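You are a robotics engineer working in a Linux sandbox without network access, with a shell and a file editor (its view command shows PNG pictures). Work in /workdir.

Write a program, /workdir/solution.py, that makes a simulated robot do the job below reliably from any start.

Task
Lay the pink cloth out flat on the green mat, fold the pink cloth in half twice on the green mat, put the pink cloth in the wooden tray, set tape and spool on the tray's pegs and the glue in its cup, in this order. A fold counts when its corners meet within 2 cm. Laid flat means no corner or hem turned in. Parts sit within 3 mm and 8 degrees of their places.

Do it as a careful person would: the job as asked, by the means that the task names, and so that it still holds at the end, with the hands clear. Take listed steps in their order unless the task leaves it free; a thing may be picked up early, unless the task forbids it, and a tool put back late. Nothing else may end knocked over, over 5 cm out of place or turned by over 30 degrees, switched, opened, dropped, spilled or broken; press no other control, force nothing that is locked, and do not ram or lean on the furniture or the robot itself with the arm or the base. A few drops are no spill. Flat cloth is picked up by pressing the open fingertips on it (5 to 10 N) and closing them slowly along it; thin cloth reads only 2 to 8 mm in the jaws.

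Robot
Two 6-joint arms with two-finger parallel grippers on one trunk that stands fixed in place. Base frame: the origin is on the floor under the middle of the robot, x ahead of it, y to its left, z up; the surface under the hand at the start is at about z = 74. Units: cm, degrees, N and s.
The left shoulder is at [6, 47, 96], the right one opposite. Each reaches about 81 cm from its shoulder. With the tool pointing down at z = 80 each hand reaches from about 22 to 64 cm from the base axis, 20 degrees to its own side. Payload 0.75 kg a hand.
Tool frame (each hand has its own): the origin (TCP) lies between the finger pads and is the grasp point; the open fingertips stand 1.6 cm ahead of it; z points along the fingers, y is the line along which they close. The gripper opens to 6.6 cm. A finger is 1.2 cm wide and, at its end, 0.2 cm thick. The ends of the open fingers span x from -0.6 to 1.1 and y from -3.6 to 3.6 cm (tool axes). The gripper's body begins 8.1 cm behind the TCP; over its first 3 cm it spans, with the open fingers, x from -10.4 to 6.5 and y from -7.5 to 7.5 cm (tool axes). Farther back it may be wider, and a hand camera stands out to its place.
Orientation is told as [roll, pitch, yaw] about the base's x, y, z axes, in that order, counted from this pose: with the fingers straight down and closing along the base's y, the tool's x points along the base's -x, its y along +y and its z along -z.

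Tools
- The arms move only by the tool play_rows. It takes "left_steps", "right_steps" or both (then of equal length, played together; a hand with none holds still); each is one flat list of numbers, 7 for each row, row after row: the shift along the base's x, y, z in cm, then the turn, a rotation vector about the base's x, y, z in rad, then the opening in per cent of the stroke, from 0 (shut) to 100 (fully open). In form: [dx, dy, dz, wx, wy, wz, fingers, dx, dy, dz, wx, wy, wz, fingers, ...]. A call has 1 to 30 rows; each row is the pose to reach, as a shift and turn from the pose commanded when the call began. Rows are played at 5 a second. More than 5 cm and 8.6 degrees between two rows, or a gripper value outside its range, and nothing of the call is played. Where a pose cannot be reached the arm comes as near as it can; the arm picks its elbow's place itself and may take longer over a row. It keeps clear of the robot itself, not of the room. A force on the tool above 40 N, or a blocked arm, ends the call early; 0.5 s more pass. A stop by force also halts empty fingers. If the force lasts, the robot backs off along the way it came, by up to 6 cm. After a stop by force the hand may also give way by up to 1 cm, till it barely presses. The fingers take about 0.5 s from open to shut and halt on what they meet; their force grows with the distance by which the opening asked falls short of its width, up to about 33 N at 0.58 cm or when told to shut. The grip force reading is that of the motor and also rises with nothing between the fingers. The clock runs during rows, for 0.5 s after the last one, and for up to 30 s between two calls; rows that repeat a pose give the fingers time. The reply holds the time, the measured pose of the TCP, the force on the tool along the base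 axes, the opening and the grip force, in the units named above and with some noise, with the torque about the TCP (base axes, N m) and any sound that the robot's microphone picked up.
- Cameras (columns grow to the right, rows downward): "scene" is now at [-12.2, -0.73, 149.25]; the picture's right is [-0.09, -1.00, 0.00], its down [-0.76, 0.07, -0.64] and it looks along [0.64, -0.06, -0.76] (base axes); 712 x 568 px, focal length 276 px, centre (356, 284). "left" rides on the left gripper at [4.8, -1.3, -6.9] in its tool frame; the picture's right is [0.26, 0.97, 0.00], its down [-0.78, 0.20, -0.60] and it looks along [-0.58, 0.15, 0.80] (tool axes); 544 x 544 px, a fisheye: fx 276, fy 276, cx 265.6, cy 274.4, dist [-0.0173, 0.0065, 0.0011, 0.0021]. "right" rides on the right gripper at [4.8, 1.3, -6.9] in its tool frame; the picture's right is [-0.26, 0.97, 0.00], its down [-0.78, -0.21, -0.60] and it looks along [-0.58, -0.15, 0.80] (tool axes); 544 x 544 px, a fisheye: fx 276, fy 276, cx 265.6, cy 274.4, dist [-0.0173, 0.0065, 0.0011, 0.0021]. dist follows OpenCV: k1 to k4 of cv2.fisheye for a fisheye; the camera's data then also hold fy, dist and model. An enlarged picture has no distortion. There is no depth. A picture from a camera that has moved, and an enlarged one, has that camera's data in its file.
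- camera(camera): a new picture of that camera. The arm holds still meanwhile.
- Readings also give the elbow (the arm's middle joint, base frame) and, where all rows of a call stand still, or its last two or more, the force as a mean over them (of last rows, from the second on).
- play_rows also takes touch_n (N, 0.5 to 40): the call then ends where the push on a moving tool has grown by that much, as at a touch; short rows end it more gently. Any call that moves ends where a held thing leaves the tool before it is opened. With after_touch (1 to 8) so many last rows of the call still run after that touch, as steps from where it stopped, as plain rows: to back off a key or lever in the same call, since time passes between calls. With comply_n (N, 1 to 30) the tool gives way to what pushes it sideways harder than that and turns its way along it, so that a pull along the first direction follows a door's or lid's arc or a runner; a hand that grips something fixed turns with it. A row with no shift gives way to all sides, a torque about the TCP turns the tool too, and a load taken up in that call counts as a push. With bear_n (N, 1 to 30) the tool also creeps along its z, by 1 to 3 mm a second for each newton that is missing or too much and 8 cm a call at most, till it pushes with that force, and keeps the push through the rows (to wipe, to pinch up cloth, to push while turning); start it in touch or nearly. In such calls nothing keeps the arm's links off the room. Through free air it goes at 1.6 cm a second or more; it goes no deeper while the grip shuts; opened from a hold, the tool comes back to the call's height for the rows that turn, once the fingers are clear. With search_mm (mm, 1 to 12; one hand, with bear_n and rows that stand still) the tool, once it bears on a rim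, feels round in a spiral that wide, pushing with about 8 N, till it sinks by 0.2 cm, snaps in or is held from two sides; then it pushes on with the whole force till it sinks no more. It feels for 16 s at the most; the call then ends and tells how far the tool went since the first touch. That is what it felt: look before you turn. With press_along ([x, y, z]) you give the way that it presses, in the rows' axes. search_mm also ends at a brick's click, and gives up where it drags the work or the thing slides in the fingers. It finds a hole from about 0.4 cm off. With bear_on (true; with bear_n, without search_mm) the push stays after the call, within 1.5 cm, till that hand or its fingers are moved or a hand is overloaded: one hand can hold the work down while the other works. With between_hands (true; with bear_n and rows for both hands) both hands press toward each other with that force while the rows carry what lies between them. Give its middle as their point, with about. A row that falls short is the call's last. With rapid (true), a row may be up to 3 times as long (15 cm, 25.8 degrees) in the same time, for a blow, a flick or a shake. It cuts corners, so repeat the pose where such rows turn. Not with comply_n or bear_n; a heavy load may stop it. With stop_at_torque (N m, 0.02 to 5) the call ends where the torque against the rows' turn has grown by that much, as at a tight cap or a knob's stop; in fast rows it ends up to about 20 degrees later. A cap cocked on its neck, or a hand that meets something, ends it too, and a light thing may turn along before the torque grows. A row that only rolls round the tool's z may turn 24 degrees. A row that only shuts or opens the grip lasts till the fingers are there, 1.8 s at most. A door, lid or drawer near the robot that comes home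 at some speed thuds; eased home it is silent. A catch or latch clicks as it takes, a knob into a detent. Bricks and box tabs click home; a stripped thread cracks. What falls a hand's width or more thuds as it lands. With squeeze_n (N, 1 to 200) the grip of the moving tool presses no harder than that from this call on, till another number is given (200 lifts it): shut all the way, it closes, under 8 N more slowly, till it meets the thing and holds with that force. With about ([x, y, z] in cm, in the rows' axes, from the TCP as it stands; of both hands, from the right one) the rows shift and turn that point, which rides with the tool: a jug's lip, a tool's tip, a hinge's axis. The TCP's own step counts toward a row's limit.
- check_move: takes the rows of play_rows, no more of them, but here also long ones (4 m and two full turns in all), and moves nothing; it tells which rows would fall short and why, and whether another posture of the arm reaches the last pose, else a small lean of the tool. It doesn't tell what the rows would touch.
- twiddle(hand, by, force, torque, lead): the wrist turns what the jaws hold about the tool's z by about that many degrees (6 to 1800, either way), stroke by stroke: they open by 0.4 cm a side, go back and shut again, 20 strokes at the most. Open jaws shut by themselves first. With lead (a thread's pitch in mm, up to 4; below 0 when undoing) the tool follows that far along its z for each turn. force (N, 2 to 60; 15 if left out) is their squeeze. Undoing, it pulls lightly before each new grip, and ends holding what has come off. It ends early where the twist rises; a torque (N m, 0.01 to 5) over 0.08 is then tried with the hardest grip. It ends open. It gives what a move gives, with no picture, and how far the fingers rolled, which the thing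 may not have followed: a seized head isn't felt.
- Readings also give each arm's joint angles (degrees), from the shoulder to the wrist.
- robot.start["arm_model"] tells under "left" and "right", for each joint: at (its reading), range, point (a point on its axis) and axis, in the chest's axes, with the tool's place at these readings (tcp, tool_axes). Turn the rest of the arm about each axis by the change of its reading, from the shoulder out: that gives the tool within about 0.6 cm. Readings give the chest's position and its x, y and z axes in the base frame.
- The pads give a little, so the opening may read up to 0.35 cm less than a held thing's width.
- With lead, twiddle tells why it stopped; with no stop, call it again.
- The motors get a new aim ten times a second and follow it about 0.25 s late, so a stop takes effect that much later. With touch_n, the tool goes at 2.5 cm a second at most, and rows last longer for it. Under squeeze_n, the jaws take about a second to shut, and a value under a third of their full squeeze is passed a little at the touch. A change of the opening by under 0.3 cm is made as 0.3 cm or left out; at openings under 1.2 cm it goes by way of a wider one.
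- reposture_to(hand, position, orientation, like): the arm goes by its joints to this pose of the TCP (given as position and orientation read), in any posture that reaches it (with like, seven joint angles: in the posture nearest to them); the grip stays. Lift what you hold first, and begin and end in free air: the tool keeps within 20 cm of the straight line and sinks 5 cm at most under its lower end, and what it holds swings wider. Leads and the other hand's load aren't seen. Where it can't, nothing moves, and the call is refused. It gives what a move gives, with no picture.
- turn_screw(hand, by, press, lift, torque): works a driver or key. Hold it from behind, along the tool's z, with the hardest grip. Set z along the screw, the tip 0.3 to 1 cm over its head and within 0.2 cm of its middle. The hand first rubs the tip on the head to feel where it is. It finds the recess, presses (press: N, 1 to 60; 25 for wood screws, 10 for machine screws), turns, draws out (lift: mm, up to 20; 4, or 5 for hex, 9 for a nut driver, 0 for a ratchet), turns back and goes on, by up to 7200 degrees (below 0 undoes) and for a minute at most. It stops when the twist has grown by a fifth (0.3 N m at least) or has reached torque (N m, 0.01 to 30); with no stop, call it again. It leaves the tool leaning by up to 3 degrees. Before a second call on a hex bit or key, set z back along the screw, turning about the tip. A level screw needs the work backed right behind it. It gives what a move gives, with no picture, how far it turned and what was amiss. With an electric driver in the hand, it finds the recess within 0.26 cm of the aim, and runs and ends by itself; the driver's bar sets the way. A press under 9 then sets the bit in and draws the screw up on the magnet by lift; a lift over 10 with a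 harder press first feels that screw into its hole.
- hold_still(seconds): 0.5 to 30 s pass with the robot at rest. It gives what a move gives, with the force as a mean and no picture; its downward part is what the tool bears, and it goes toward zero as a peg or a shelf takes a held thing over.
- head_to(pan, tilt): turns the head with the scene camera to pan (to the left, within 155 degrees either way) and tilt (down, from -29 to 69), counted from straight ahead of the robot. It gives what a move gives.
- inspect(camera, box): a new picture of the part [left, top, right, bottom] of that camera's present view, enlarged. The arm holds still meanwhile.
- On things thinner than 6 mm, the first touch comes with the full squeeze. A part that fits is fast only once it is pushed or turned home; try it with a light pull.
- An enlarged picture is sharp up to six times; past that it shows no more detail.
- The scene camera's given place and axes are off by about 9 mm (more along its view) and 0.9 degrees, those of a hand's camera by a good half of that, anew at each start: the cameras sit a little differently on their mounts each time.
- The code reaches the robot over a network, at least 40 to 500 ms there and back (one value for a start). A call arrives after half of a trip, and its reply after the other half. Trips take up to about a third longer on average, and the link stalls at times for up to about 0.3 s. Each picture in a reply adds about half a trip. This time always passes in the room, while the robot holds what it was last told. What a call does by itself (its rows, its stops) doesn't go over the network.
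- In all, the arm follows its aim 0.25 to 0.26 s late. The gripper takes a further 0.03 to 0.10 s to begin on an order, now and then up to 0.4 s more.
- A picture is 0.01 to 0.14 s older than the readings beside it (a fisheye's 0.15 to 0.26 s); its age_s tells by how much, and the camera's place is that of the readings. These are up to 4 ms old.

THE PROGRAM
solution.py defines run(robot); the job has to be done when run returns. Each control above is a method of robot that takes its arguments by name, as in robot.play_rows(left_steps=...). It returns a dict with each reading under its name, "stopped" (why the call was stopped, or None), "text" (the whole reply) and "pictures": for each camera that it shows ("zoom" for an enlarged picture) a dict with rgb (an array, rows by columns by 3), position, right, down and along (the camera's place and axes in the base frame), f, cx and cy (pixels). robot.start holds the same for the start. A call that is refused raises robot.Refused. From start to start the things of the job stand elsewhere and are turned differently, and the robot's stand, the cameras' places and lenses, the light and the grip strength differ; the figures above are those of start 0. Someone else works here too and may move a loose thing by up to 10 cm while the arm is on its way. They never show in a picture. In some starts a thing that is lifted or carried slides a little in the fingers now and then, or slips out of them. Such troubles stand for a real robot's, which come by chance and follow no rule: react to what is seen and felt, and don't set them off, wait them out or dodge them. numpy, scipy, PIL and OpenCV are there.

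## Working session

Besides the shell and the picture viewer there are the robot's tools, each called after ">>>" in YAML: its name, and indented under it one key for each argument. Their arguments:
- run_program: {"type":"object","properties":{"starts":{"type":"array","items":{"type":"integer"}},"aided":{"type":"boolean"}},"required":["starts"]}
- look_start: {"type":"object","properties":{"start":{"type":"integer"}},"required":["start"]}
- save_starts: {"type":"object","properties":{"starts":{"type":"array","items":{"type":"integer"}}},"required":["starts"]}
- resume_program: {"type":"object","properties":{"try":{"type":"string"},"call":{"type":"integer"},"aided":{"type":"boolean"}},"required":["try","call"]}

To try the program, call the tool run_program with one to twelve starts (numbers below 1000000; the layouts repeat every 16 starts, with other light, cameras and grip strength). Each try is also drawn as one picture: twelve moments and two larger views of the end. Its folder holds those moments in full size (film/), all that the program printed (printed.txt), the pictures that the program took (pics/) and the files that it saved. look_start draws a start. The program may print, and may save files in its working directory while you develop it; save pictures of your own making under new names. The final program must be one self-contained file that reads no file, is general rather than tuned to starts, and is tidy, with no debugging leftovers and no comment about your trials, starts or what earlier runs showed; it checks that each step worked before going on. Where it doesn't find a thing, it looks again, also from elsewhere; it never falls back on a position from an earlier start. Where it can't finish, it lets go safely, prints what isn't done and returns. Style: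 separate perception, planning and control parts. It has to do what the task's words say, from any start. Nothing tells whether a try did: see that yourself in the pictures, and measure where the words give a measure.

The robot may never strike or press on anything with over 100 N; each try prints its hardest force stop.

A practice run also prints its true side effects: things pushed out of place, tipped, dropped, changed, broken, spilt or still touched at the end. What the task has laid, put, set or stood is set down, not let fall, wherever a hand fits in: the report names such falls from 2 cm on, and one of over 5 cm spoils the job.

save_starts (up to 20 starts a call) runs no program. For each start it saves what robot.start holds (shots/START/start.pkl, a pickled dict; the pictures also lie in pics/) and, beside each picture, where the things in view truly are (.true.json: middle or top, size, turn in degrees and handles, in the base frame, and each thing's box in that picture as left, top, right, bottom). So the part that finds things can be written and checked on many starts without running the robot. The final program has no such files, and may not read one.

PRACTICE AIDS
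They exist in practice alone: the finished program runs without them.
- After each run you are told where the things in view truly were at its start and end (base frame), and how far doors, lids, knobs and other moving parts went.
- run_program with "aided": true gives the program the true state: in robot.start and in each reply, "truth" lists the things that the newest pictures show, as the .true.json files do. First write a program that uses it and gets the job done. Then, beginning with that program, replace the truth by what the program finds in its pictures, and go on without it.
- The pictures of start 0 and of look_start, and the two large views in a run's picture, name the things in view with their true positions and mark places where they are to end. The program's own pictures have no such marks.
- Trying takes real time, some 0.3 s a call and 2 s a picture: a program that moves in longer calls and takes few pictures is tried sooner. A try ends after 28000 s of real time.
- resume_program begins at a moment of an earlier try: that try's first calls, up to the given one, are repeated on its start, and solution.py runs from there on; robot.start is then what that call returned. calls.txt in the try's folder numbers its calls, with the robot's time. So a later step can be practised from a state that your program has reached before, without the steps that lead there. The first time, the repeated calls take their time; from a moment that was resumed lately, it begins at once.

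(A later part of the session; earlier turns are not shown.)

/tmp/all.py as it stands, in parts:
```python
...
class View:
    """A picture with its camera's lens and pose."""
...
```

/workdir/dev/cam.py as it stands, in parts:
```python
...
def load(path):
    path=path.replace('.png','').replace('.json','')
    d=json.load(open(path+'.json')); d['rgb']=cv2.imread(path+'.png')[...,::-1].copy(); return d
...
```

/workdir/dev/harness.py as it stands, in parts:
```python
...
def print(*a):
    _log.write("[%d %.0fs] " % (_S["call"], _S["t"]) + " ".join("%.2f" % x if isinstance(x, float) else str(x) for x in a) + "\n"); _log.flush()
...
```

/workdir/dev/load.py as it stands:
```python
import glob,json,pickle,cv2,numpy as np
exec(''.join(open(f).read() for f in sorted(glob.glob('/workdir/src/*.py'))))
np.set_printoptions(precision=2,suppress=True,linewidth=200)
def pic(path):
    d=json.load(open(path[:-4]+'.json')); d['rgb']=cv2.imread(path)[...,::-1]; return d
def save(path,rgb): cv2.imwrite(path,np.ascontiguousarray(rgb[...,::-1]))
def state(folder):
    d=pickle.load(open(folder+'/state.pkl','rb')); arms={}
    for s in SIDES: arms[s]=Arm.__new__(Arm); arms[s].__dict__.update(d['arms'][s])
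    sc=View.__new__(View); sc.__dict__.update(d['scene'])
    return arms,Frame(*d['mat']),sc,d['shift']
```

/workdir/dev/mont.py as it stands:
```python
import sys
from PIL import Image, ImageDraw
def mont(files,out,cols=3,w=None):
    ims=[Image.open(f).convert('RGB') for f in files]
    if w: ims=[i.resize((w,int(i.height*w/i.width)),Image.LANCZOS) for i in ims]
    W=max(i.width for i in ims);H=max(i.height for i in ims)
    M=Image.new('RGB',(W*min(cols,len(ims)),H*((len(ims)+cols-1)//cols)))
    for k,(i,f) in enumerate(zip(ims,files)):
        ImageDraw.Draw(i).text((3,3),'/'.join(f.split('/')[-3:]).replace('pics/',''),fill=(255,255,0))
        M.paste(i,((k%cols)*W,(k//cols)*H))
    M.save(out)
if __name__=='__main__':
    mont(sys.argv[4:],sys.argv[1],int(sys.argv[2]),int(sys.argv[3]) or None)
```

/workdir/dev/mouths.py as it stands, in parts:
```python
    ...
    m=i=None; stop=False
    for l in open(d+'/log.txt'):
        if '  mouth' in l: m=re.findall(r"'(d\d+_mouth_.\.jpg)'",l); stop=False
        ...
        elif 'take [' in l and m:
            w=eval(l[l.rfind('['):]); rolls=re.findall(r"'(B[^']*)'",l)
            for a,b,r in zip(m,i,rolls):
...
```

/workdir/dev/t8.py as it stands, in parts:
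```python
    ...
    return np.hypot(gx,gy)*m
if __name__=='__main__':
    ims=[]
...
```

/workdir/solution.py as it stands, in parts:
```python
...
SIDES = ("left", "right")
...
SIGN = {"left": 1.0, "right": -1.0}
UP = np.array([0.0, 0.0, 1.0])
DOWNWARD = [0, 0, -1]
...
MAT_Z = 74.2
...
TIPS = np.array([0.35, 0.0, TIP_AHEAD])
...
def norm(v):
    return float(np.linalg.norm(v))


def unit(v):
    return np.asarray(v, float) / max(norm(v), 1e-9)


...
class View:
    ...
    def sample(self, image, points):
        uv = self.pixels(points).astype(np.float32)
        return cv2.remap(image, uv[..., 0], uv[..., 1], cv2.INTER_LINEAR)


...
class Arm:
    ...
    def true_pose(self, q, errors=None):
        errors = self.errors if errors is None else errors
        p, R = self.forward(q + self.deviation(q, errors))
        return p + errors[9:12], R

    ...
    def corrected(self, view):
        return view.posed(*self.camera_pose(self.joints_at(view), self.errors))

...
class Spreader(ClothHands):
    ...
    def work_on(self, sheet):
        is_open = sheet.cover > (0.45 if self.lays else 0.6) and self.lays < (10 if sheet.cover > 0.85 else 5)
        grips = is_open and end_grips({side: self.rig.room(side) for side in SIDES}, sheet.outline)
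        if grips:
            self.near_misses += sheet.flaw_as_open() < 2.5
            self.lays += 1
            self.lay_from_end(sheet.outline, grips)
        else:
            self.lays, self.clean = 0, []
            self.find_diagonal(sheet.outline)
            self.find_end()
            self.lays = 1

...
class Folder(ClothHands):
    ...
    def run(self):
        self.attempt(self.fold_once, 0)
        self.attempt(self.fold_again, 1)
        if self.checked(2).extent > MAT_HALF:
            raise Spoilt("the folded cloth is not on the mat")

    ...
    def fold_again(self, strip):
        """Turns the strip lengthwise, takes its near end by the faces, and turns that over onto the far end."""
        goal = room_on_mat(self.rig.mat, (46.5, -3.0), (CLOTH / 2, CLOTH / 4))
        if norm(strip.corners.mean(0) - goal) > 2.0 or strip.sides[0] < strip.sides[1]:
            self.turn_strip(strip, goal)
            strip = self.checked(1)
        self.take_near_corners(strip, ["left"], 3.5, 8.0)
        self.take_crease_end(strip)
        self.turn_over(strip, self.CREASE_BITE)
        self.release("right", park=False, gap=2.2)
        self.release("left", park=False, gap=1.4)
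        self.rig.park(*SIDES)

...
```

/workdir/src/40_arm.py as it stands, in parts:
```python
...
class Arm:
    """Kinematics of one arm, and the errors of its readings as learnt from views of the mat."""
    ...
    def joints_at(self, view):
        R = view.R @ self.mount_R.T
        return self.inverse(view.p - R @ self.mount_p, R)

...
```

View /tmp/m.png

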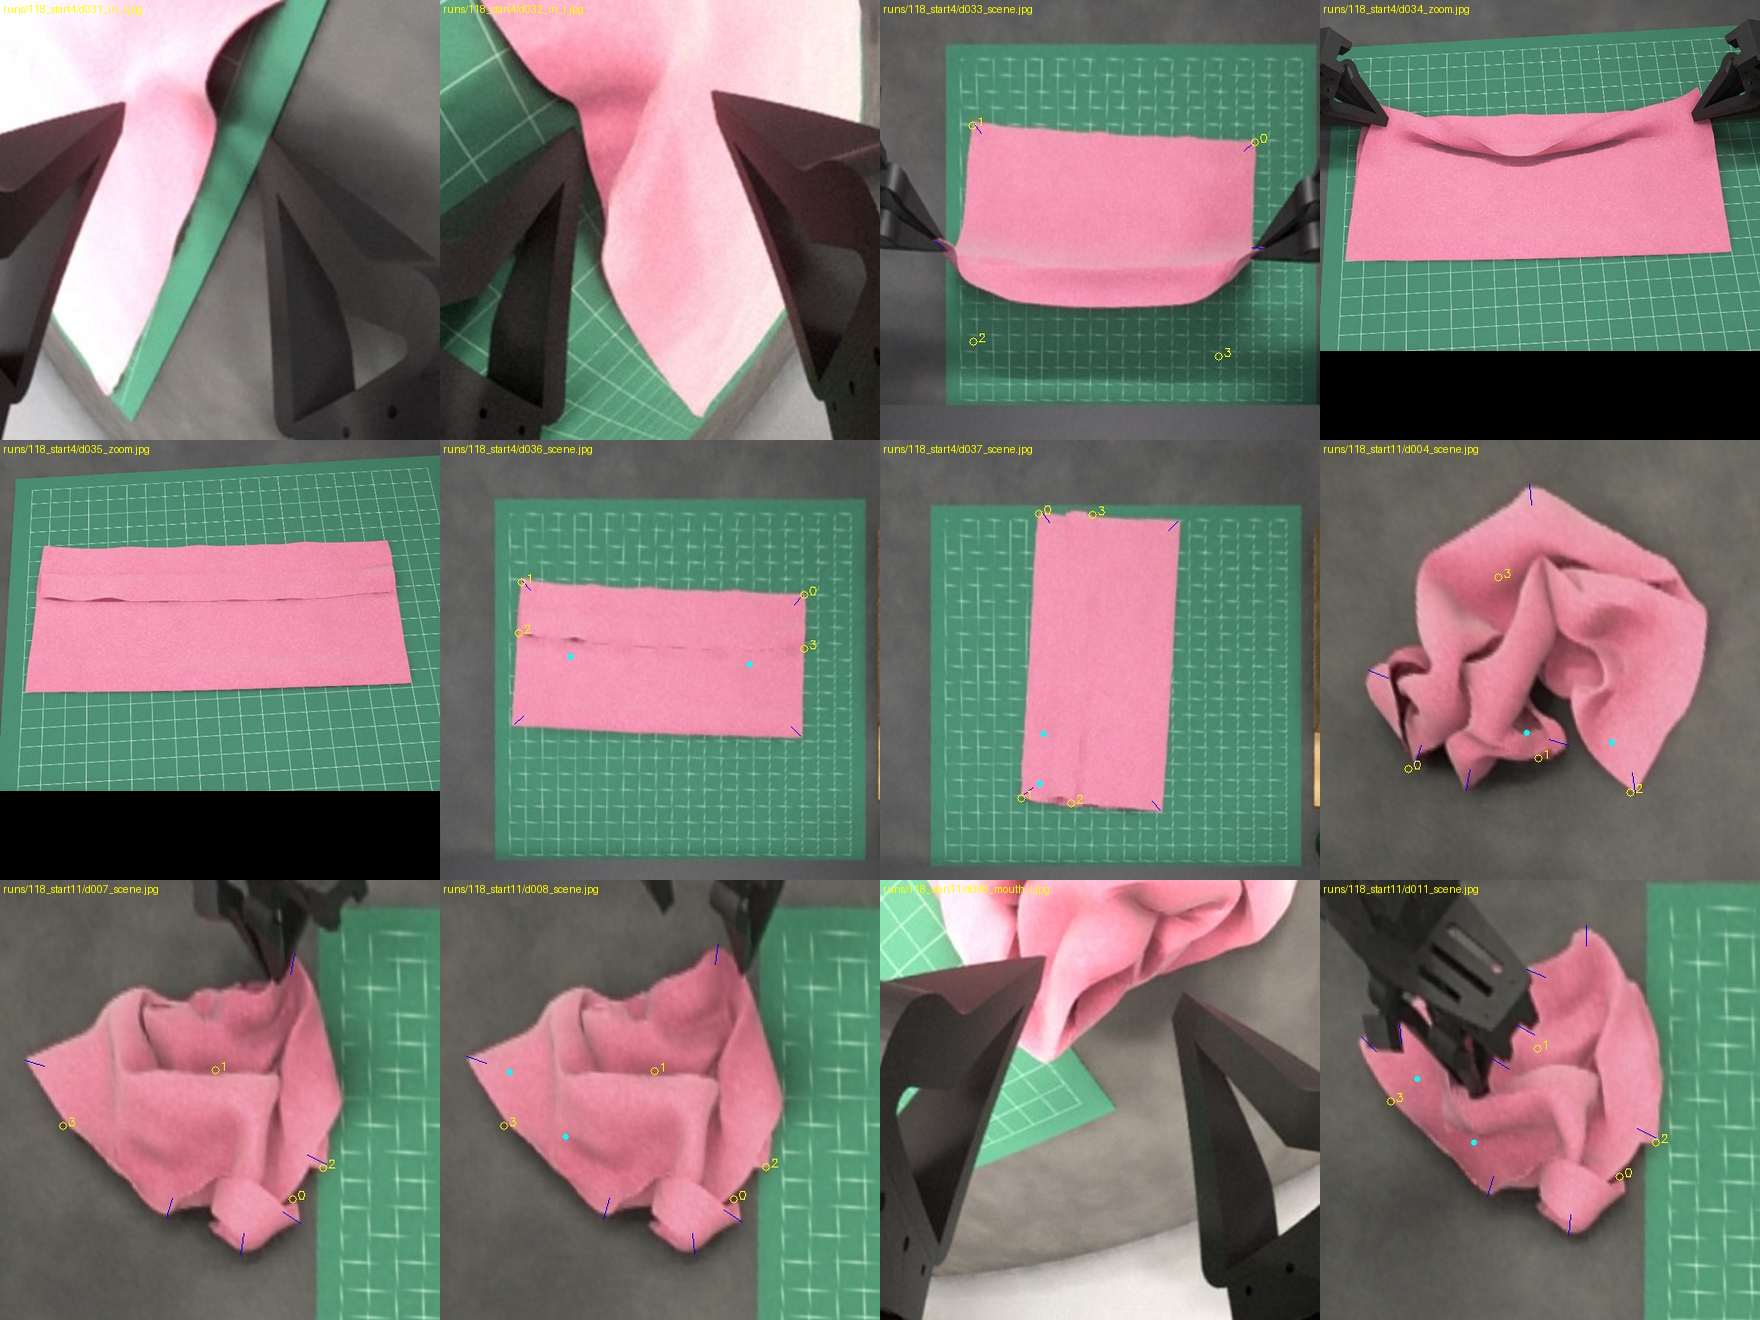

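```bash
cd /workdir; ls runs/118_start11 | grep -v jpg; sed -n 44,62p runs/118_start11/calls.txt | cut -c1-250; python3 - <<'EOF'
import pickle
s=pickle.load(open('/workdir/shots/11/start.pkl','rb'))
print(s['arm_model']['left']['range'], s['arm_model']['left']['at'], s['arm_model']['left']['axis'])
import json,glob,numpy as np
exec(open('/workdir/dev/load.py').read())
arm=Arm('left',s)
for f in sorted(glob.glob('/workdir/runs/118_start11/pics/*left.json'))[5:16]:
    d=json.load(open(f)); d['rgb']=np.zeros((2,2,3),np.uint8); print(f[-14:],np.degrees(arm.joints_at(View(d))).round(), [k for k in d if k not in ('position','right','down','along','f','cx','cy','rgb')])
EOF
```

```text
calls.txt
film
film.png
log.txt
pics
printed.txt
solution.py
state.pkl
44 90.3 s play_rows
45 96.0 s play_rows
46 97.3 s play_rows
47 97.6 s camera
48 102.7 s play_rows
49 103.0 s camera
50 105.5 s play_rows
51 106.9 s play_rows
52 112.8 s play_rows
53 117.9 s play_rows
54 118.9 s play_rows
55 120.0 s play_rows
56 124.1 s play_rows
57 124.4 s inspect
58 126.3 s play_rows
59 127.5 s play_rows
60 127.9 s inspect
61 129.6 s play_rows
62 129.9 s inspect
[[-175.0, 175.0], [-104.0, 70.0], [0.0, 0.0], [2.0, 178.0], [-175.0, 175.0], [-105.0, 126.0], [-175.0, 175.0]] [54.98, 31.08, 0.0, 52.23, 0.06, 97.69, 54.66] [[0.0, 0.0, -1.0], [0.8189, 0.5739, 0.0], [0.0, 0.0, 0.0], [0.8189, 0.5739, 0.0], [-0.57, 0.8134, -0.1164], [0.819, 0.5738, -0.0011], [0.0109, -0.0137, 0.9998]]
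/020_left.json [-54.  66.  30.   2.  78.  32.] ['fy', 'dist', 'model', 'age_s']
/036_left.json [-52.  58.  74.  36.  81. 124.] ['fy', 'dist', 'model', 'age_s']
/039_left.json [-48.  56.  82.  39.  75. 123.] ['fy', 'dist', 'model', 'age_s']
/060_left.json [-47.  34. 135. 100.  42. 104.] ['fy', 'dist', 'model', 'age_s']
/063_left.json [-41.  38. 129. 104.  41. 106.] ['fy', 'dist', 'model', 'age_s']
/086_left.json [-28.  63.  39.   5.  80.  15.] ['fy', 'dist', 'model', 'age_s']
/089_left.json [-23.  47.  75.   5.  58.  17.] ['fy', 'dist', 'model', 'age_s']
/112_left.json [-21.  35.  80.   5.  66.  23.] ['fy', 'dist', 'model', 'age_s']
/114_left.json [-23.  41.  75.   5.  66.  21.] ['fy', 'dist', 'model', 'age_s']
/137_left.json [-18.  44.  77.   5.  61.  25.] ['fy', 'dist', 'model', 'age_s']
/139_left.json [-19.  50.  71.   5.  61.  24.] ['fy', 'dist', 'model', 'age_s']
```

View /workdir/runs/118_start11/film.png

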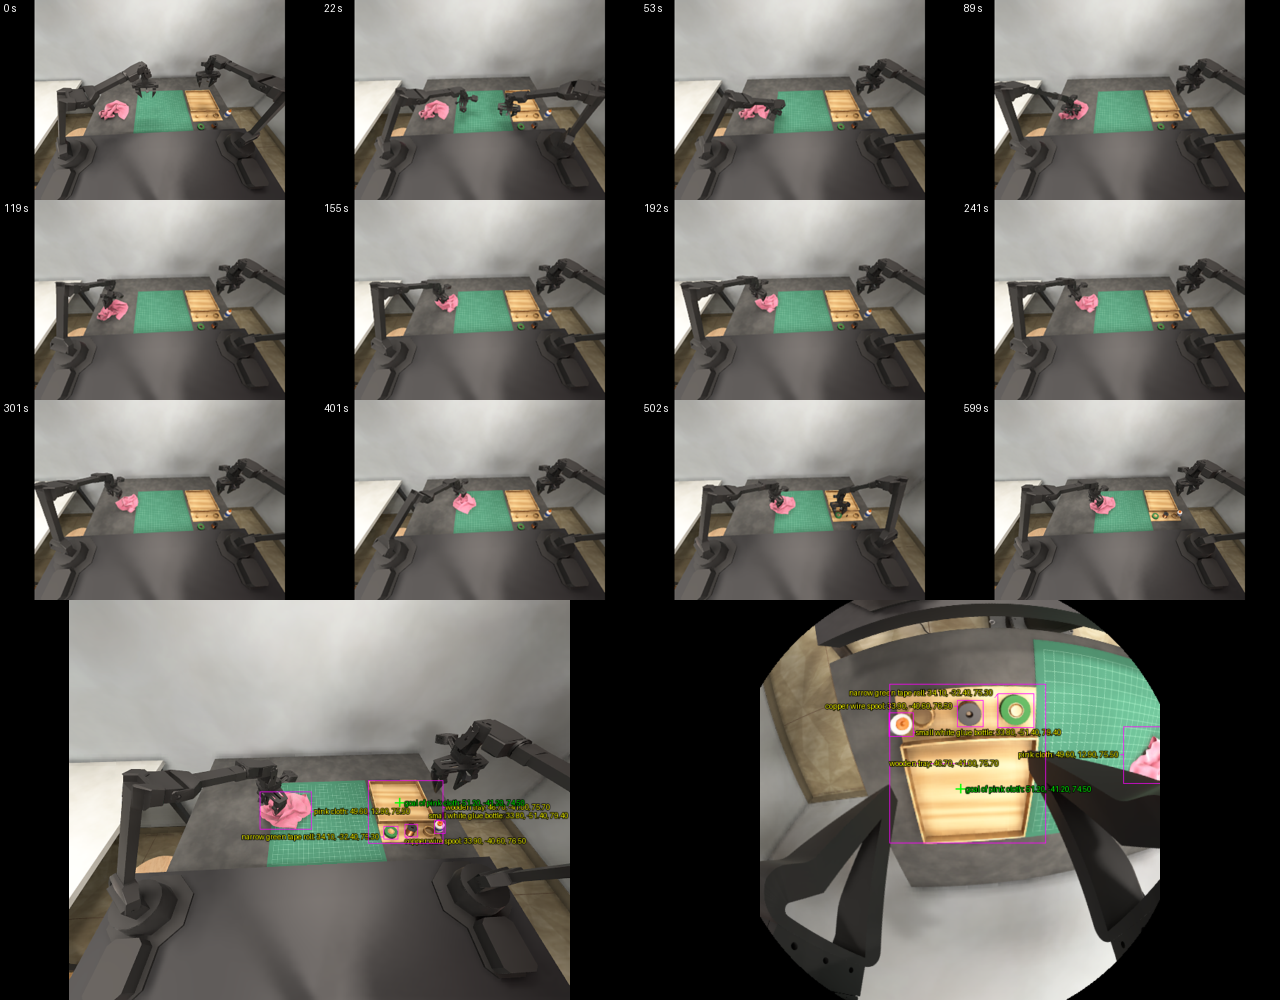

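```bash
cd /workdir; python3 dev/mont.py /tmp/m.png 7 280 $(ls runs/118_start2/d*scene.jpg | tail -n +2) $(ls runs/118_start3/d*scene.jpg| tail -n +2) $(ls runs/118_start5/d*scene.jpg | tail -n 9) $(ls runs/118_start0/d*scene.jpg| tail -n +2)
```

```text
(no output)
```

View /tmp/m.png

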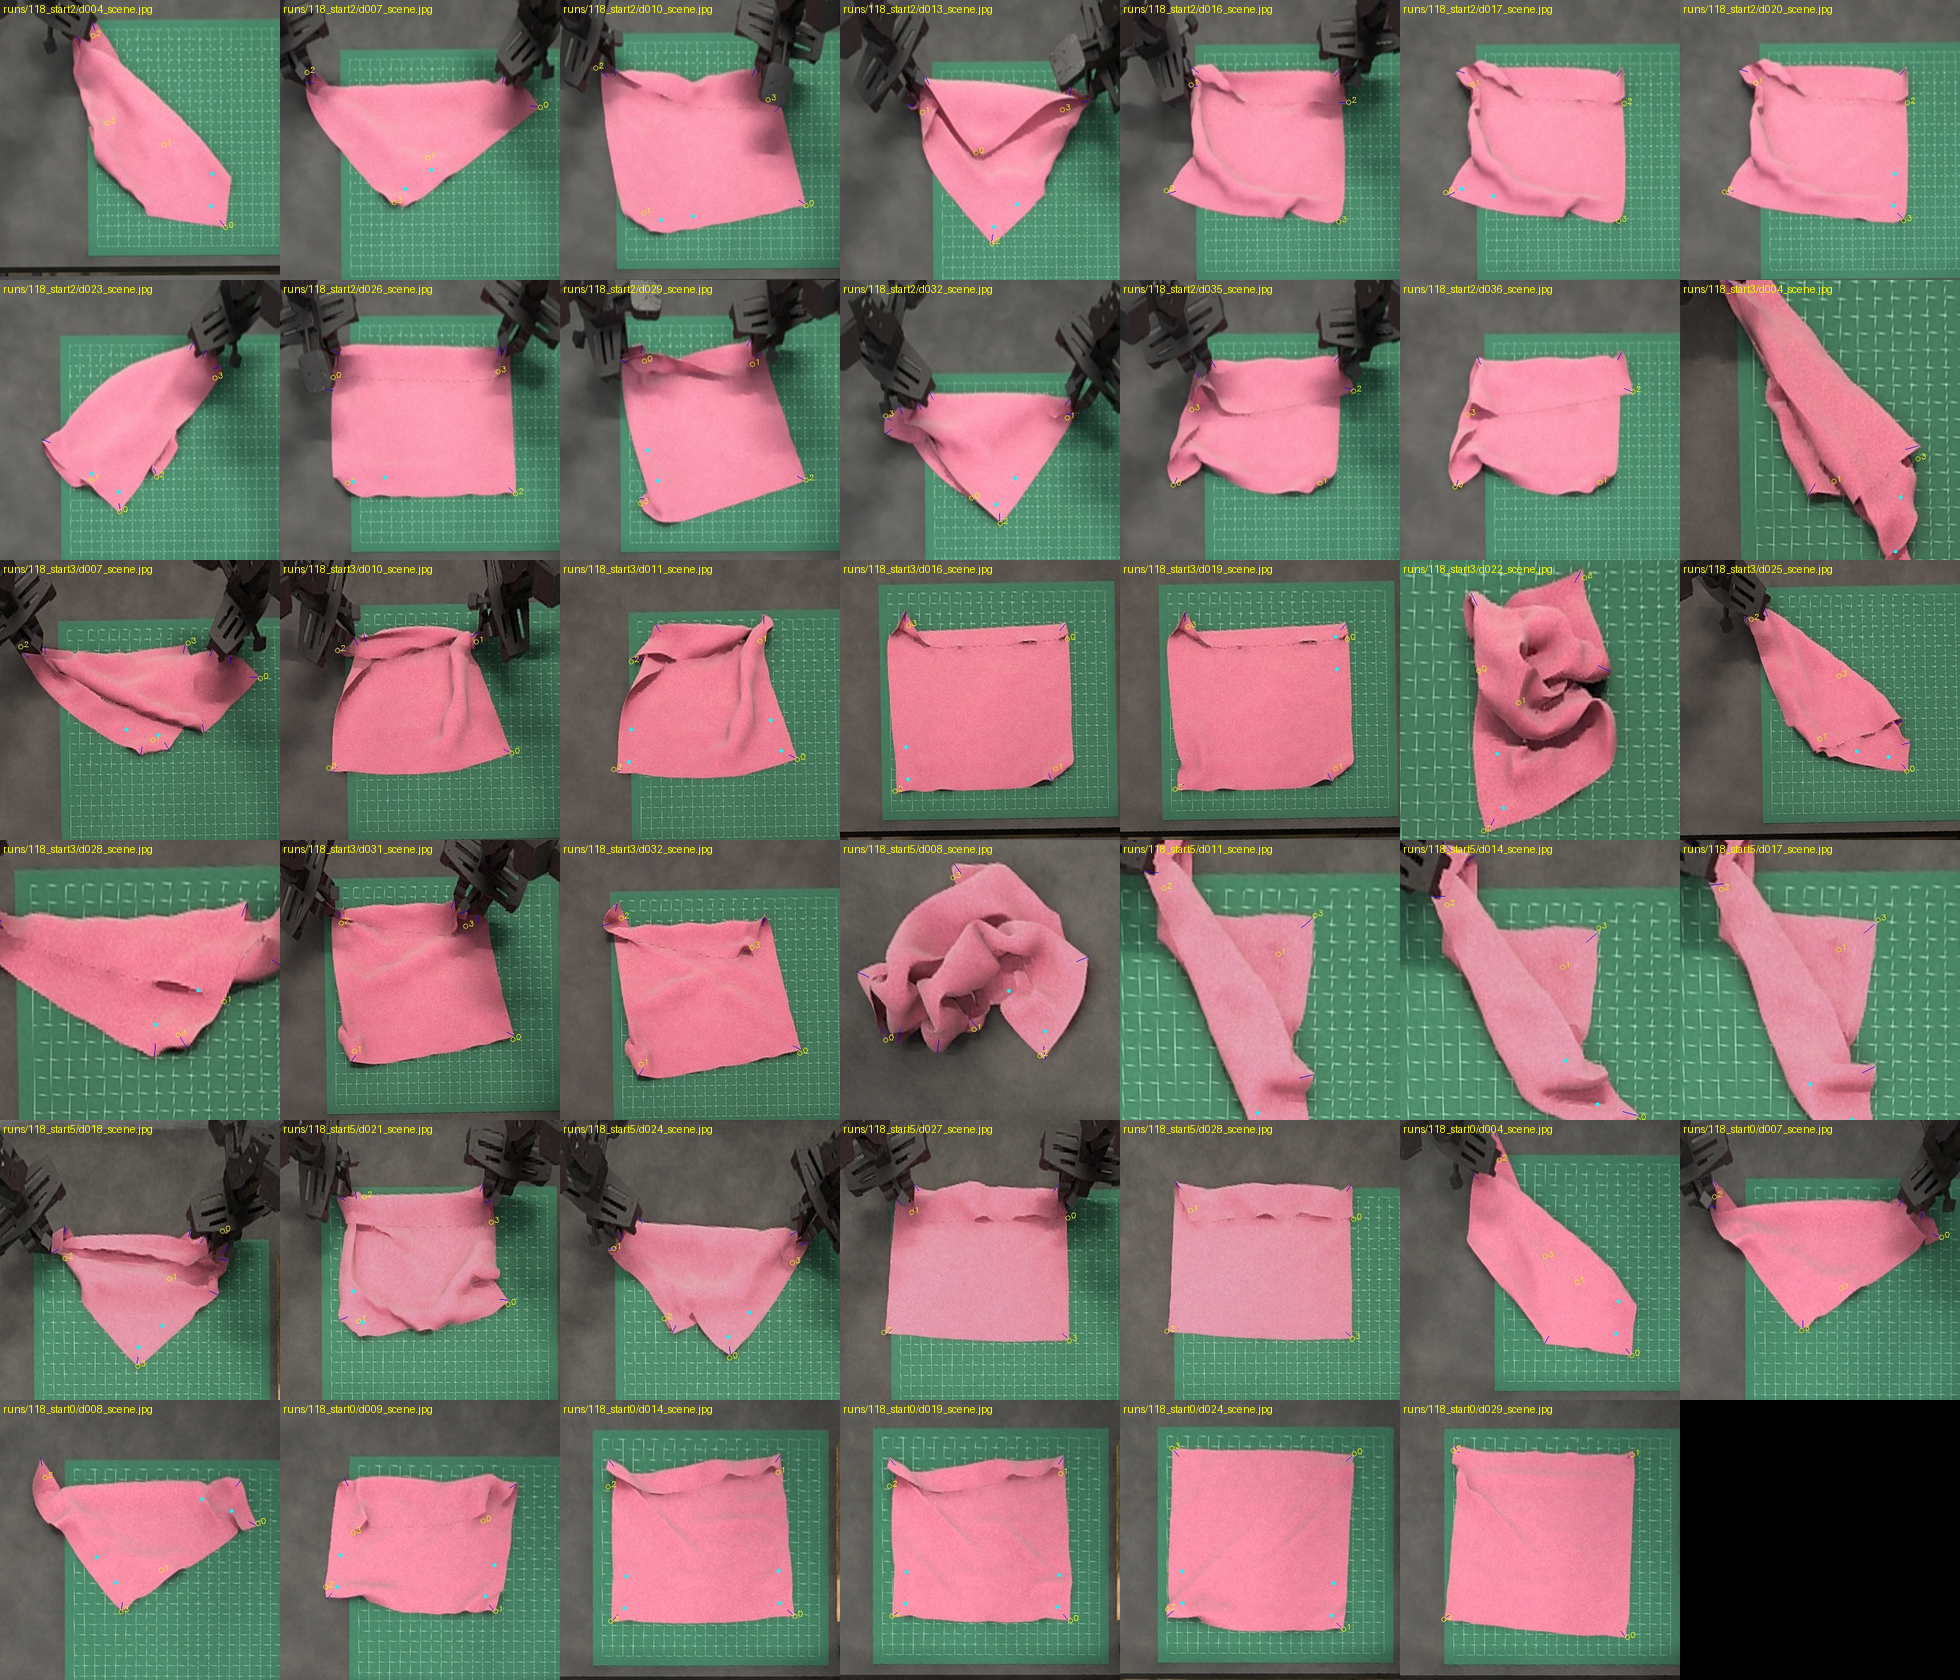

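```bash
cd /workdir; grep -n "def slip_under" -A22 runs/117_start0/solution.py | tail -14; cat dev/load.py; cat > dev/arch.py <<'EOF'
exec(open('/workdir/dev/load.py').read())
import re,glob,json,sys
def load_pic(f):
    d=json.load(open(f[:-4]+'.json')); d['rgb']=cv2.imread(f)[...,::-1]; return View(d)
def mouths(run):
    for d in sorted(glob.glob(f'/workdir/runs/{run}_start*'),key=lambda s:int(s.split('start')[-1])):
        st=pickle.load(open(d+'/state.pkl','rb')); arms={}
        for s in SIDES: arms[s[0]]=Arm.__new__(Arm); arms[s[0]].__dict__.update(st['arms'][s])
        pics={s[0]:[(f,json.load(open(f[:-4]+'.json'))) for f in sorted(glob.glob(d+f'/pics/*_{s}.png'))] for s in SIDES}
        m=None; stage=''
        for l in open(d+'/log.txt'):
            if 'STAGE' in l: stage=l.split()[3]
            if '  mouth' in l:
                body=l[l.find('[(' ):].replace('array','np.array'); m,sl,names=eval('('+body.replace('] [','],[')+')')
            elif '  pressed' in l: stop='stopped' in l
            elif 'take [' in l and m:
                w=eval(l[l.rfind('['):]); rolls=re.findall(r"'(B[^']*)'",l)
                for a,s,n,r in zip(m,sl,names,rolls):
                    arm=arms[a[0]]; best=None
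                    for f,j in pics[a[0]]:
                        v=View(dict(j,rgb=np.zeros((2,2,3),np.uint8))); p,R=arm.true_pose(arm.joints_at(v)); e=norm(p+R@TIPS-a[1])
                        if best is None or e<best[0]: best=(e,f,p,R)
                    yield dict(start=d.split('start')[-1],name=n[:4]+a[0],stage=stage,roll=r,w=w[a[0]=='r'],stop=stop,view=arm.corrected(load_pic(best[1])),p=best[2],R=best[3],slide=s,e=best[0])
                m=None
if __name__=='__main__':
    out=[]
    for c in mouths(sys.argv[1]):
        if c['stage'] not in ('lay_from_end','fold_once','turn_strip') or c['e']>0.3: continue
        R=c['R']; tip=c['p']+R@TIPS-R[:,1]*np.sign(R[2,1])*2.1; inw=unit(c['slide']); al=np.array([inw[1],-inw[0]]); al*=np.sign(al[0])
        u,v=np.meshgrid(np.arange(9,-8,-.075),np.arange(-1,6,.075)); pts=np.concatenate([tip[:2]+u[...,None]*al+v[...,None]*inw,np.full(u.shape+(1,),MAT_Z)],-1)
        im=c['view'].sample(c['view'].rgb,pts)[::-1,:,::-1].copy(); cv2.circle(im,(120,int(6/.075)),2,(0,255,255),-1); cv2.line(im,(0,int(4.5/.075)),(10,int(4.5/.075)),(0,255,255))
        cv2.putText(im,f"{c['start']} {c['name']} w{c['w']} {'STOP'*c['stop']}",(2,12),0,.45,(255,0,0) if c['w']>.1 else (0,0,0),1); out.append(im)
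    print(len(out),norm(c['view'].p-tip),c['view'].p-tip)
    while len(out)%7: out.append(out[0]*0)
    cv2.imwrite('/tmp/m.png',np.vstack([np.hstack(out[k:k+7]) for k in range(0,len(out),7)]))
EOF
python3 dev/arch.py 118
```

```text
1425-
1426-        depth, mouth = BITE + 0.1, (0.0, -1.5, 0.35, BLADE_WIDTH)
1427-        rig.follow({side: [rig.place(side).moved(5.0 * UP)] for side in arches}, speed=1.5)
1428-        rig.follow(paths((0.0, -5.0, 5.0, BLADE_WIDTH), (0.0, -3.0, 1.2, BLADE_WIDTH), mouth),
1429-                   opening=BLADE_WIDTH, speed=2.0, settle=2)
1430-        rig.follow(paths(mouth), speed=1.0, settle=1)
1431-        rig.follow(paths((0.0, depth, 0.35, BLADE_WIDTH)), speed=0.8, settle=1, may_stop=True)
1432-        rig.follow(paths((1.0, depth, 0.55, BLADE_WIDTH)), speed=0.8, settle=1, may_stop=True)
1433-        rig.follow(paths((1.0, depth, 0.65, 2.0), (1.0, depth, 0.65, 1.0)), opening=2.0, speed=0.8, may_stop=True)
1434-        rig.shut(*arches)
1435-
1436-    def scoop_place(self, point, inward, roll):
1437-        """The right hand, leaning back, with its lower fingertip just before this point of an edge."""
1438-        return blade_toward(self.rig.arms["right"], bearing(inward), roll).place(point - 1.3 * inward, 0.7, self.SCOOP_WIDTH)
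import glob,json,pickle,cv2,numpy as np
exec(''.join(open(f).read() for f in sorted(glob.glob('/workdir/src/*.py'))))
np.set_printoptions(precision=2,suppress=True,linewidth=200)
def pic(path):
    d=json.load(open(path[:-4]+'.json')); d['rgb']=cv2.imread(path)[...,::-1]; return d
def save(path,rgb): cv2.imwrite(path,np.ascontiguousarray(rgb[...,::-1]))
def state(folder):
    d=pickle.load(open(folder+'/state.pkl','rb')); arms={}
    for s in SIDES: arms[s]=Arm.__new__(Arm); arms[s].__dict__.update(d['arms'][s])
    sc=View.__new__(View); sc.__dict__.update(d['scene'])
    return arms,Frame(*d['mat']),sc,d['shift']
48 52.45304461320344 [-8.81 49.51 14.91]
```

View /tmp/m.png

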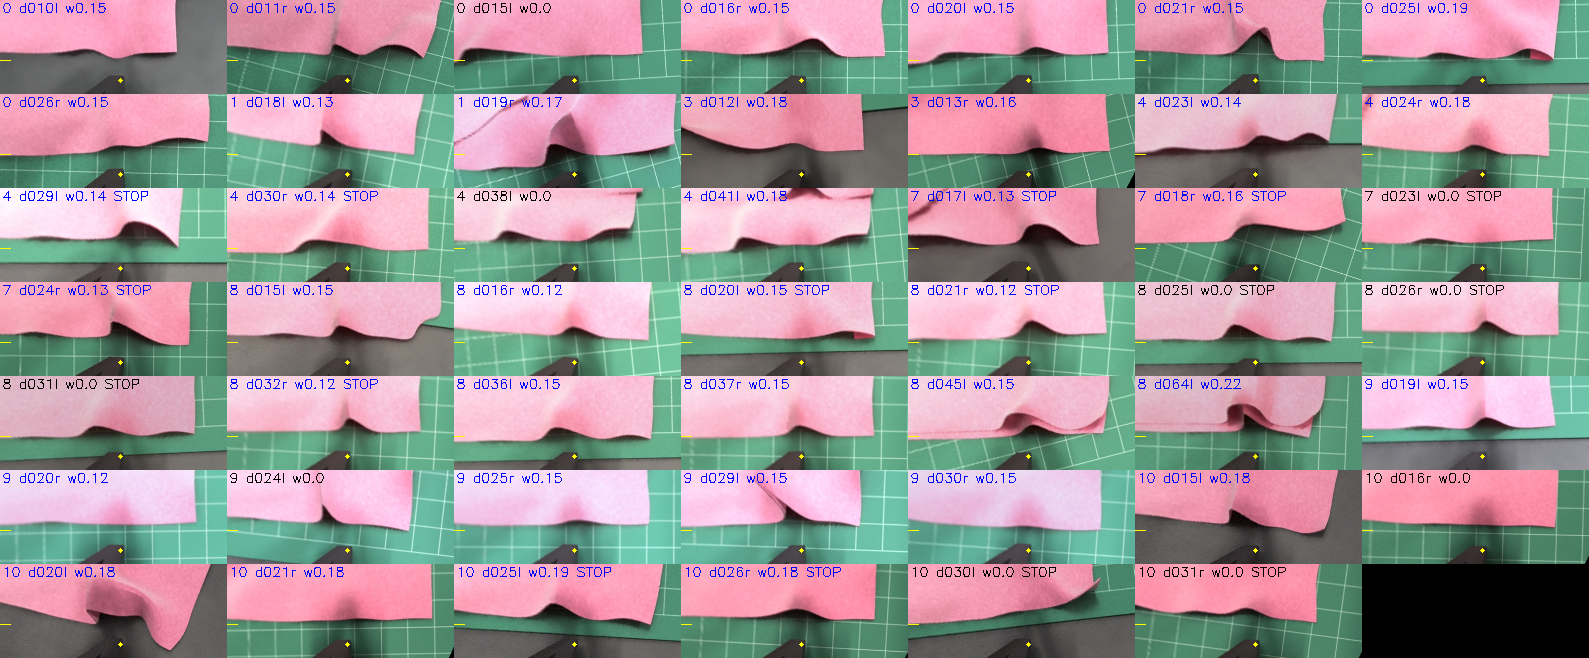

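```bash
cd /workdir/runs; python3 ../dev/mont.py /tmp/m.png 7 280 118_start4/d0{04,11,14,21,22,27}_scene.jpg 118_start7/d0{15,16,21,27}_scene.jpg 118_start8/d0{10,13,14,19,24,29}_scene.jpg 118_start9/d0{04,14,17,18,23,28,33}_scene.jpg 118_start10/d0{10,14,19,24,29,34}_scene.jpg 118_start6/d0{07,08,27,36}_scene.jpg 118_start1/d0{04,11,15,17,35,38,41}_scene.jpg 118_start5/d001_scene.jpg
```

```text
(no output)
```

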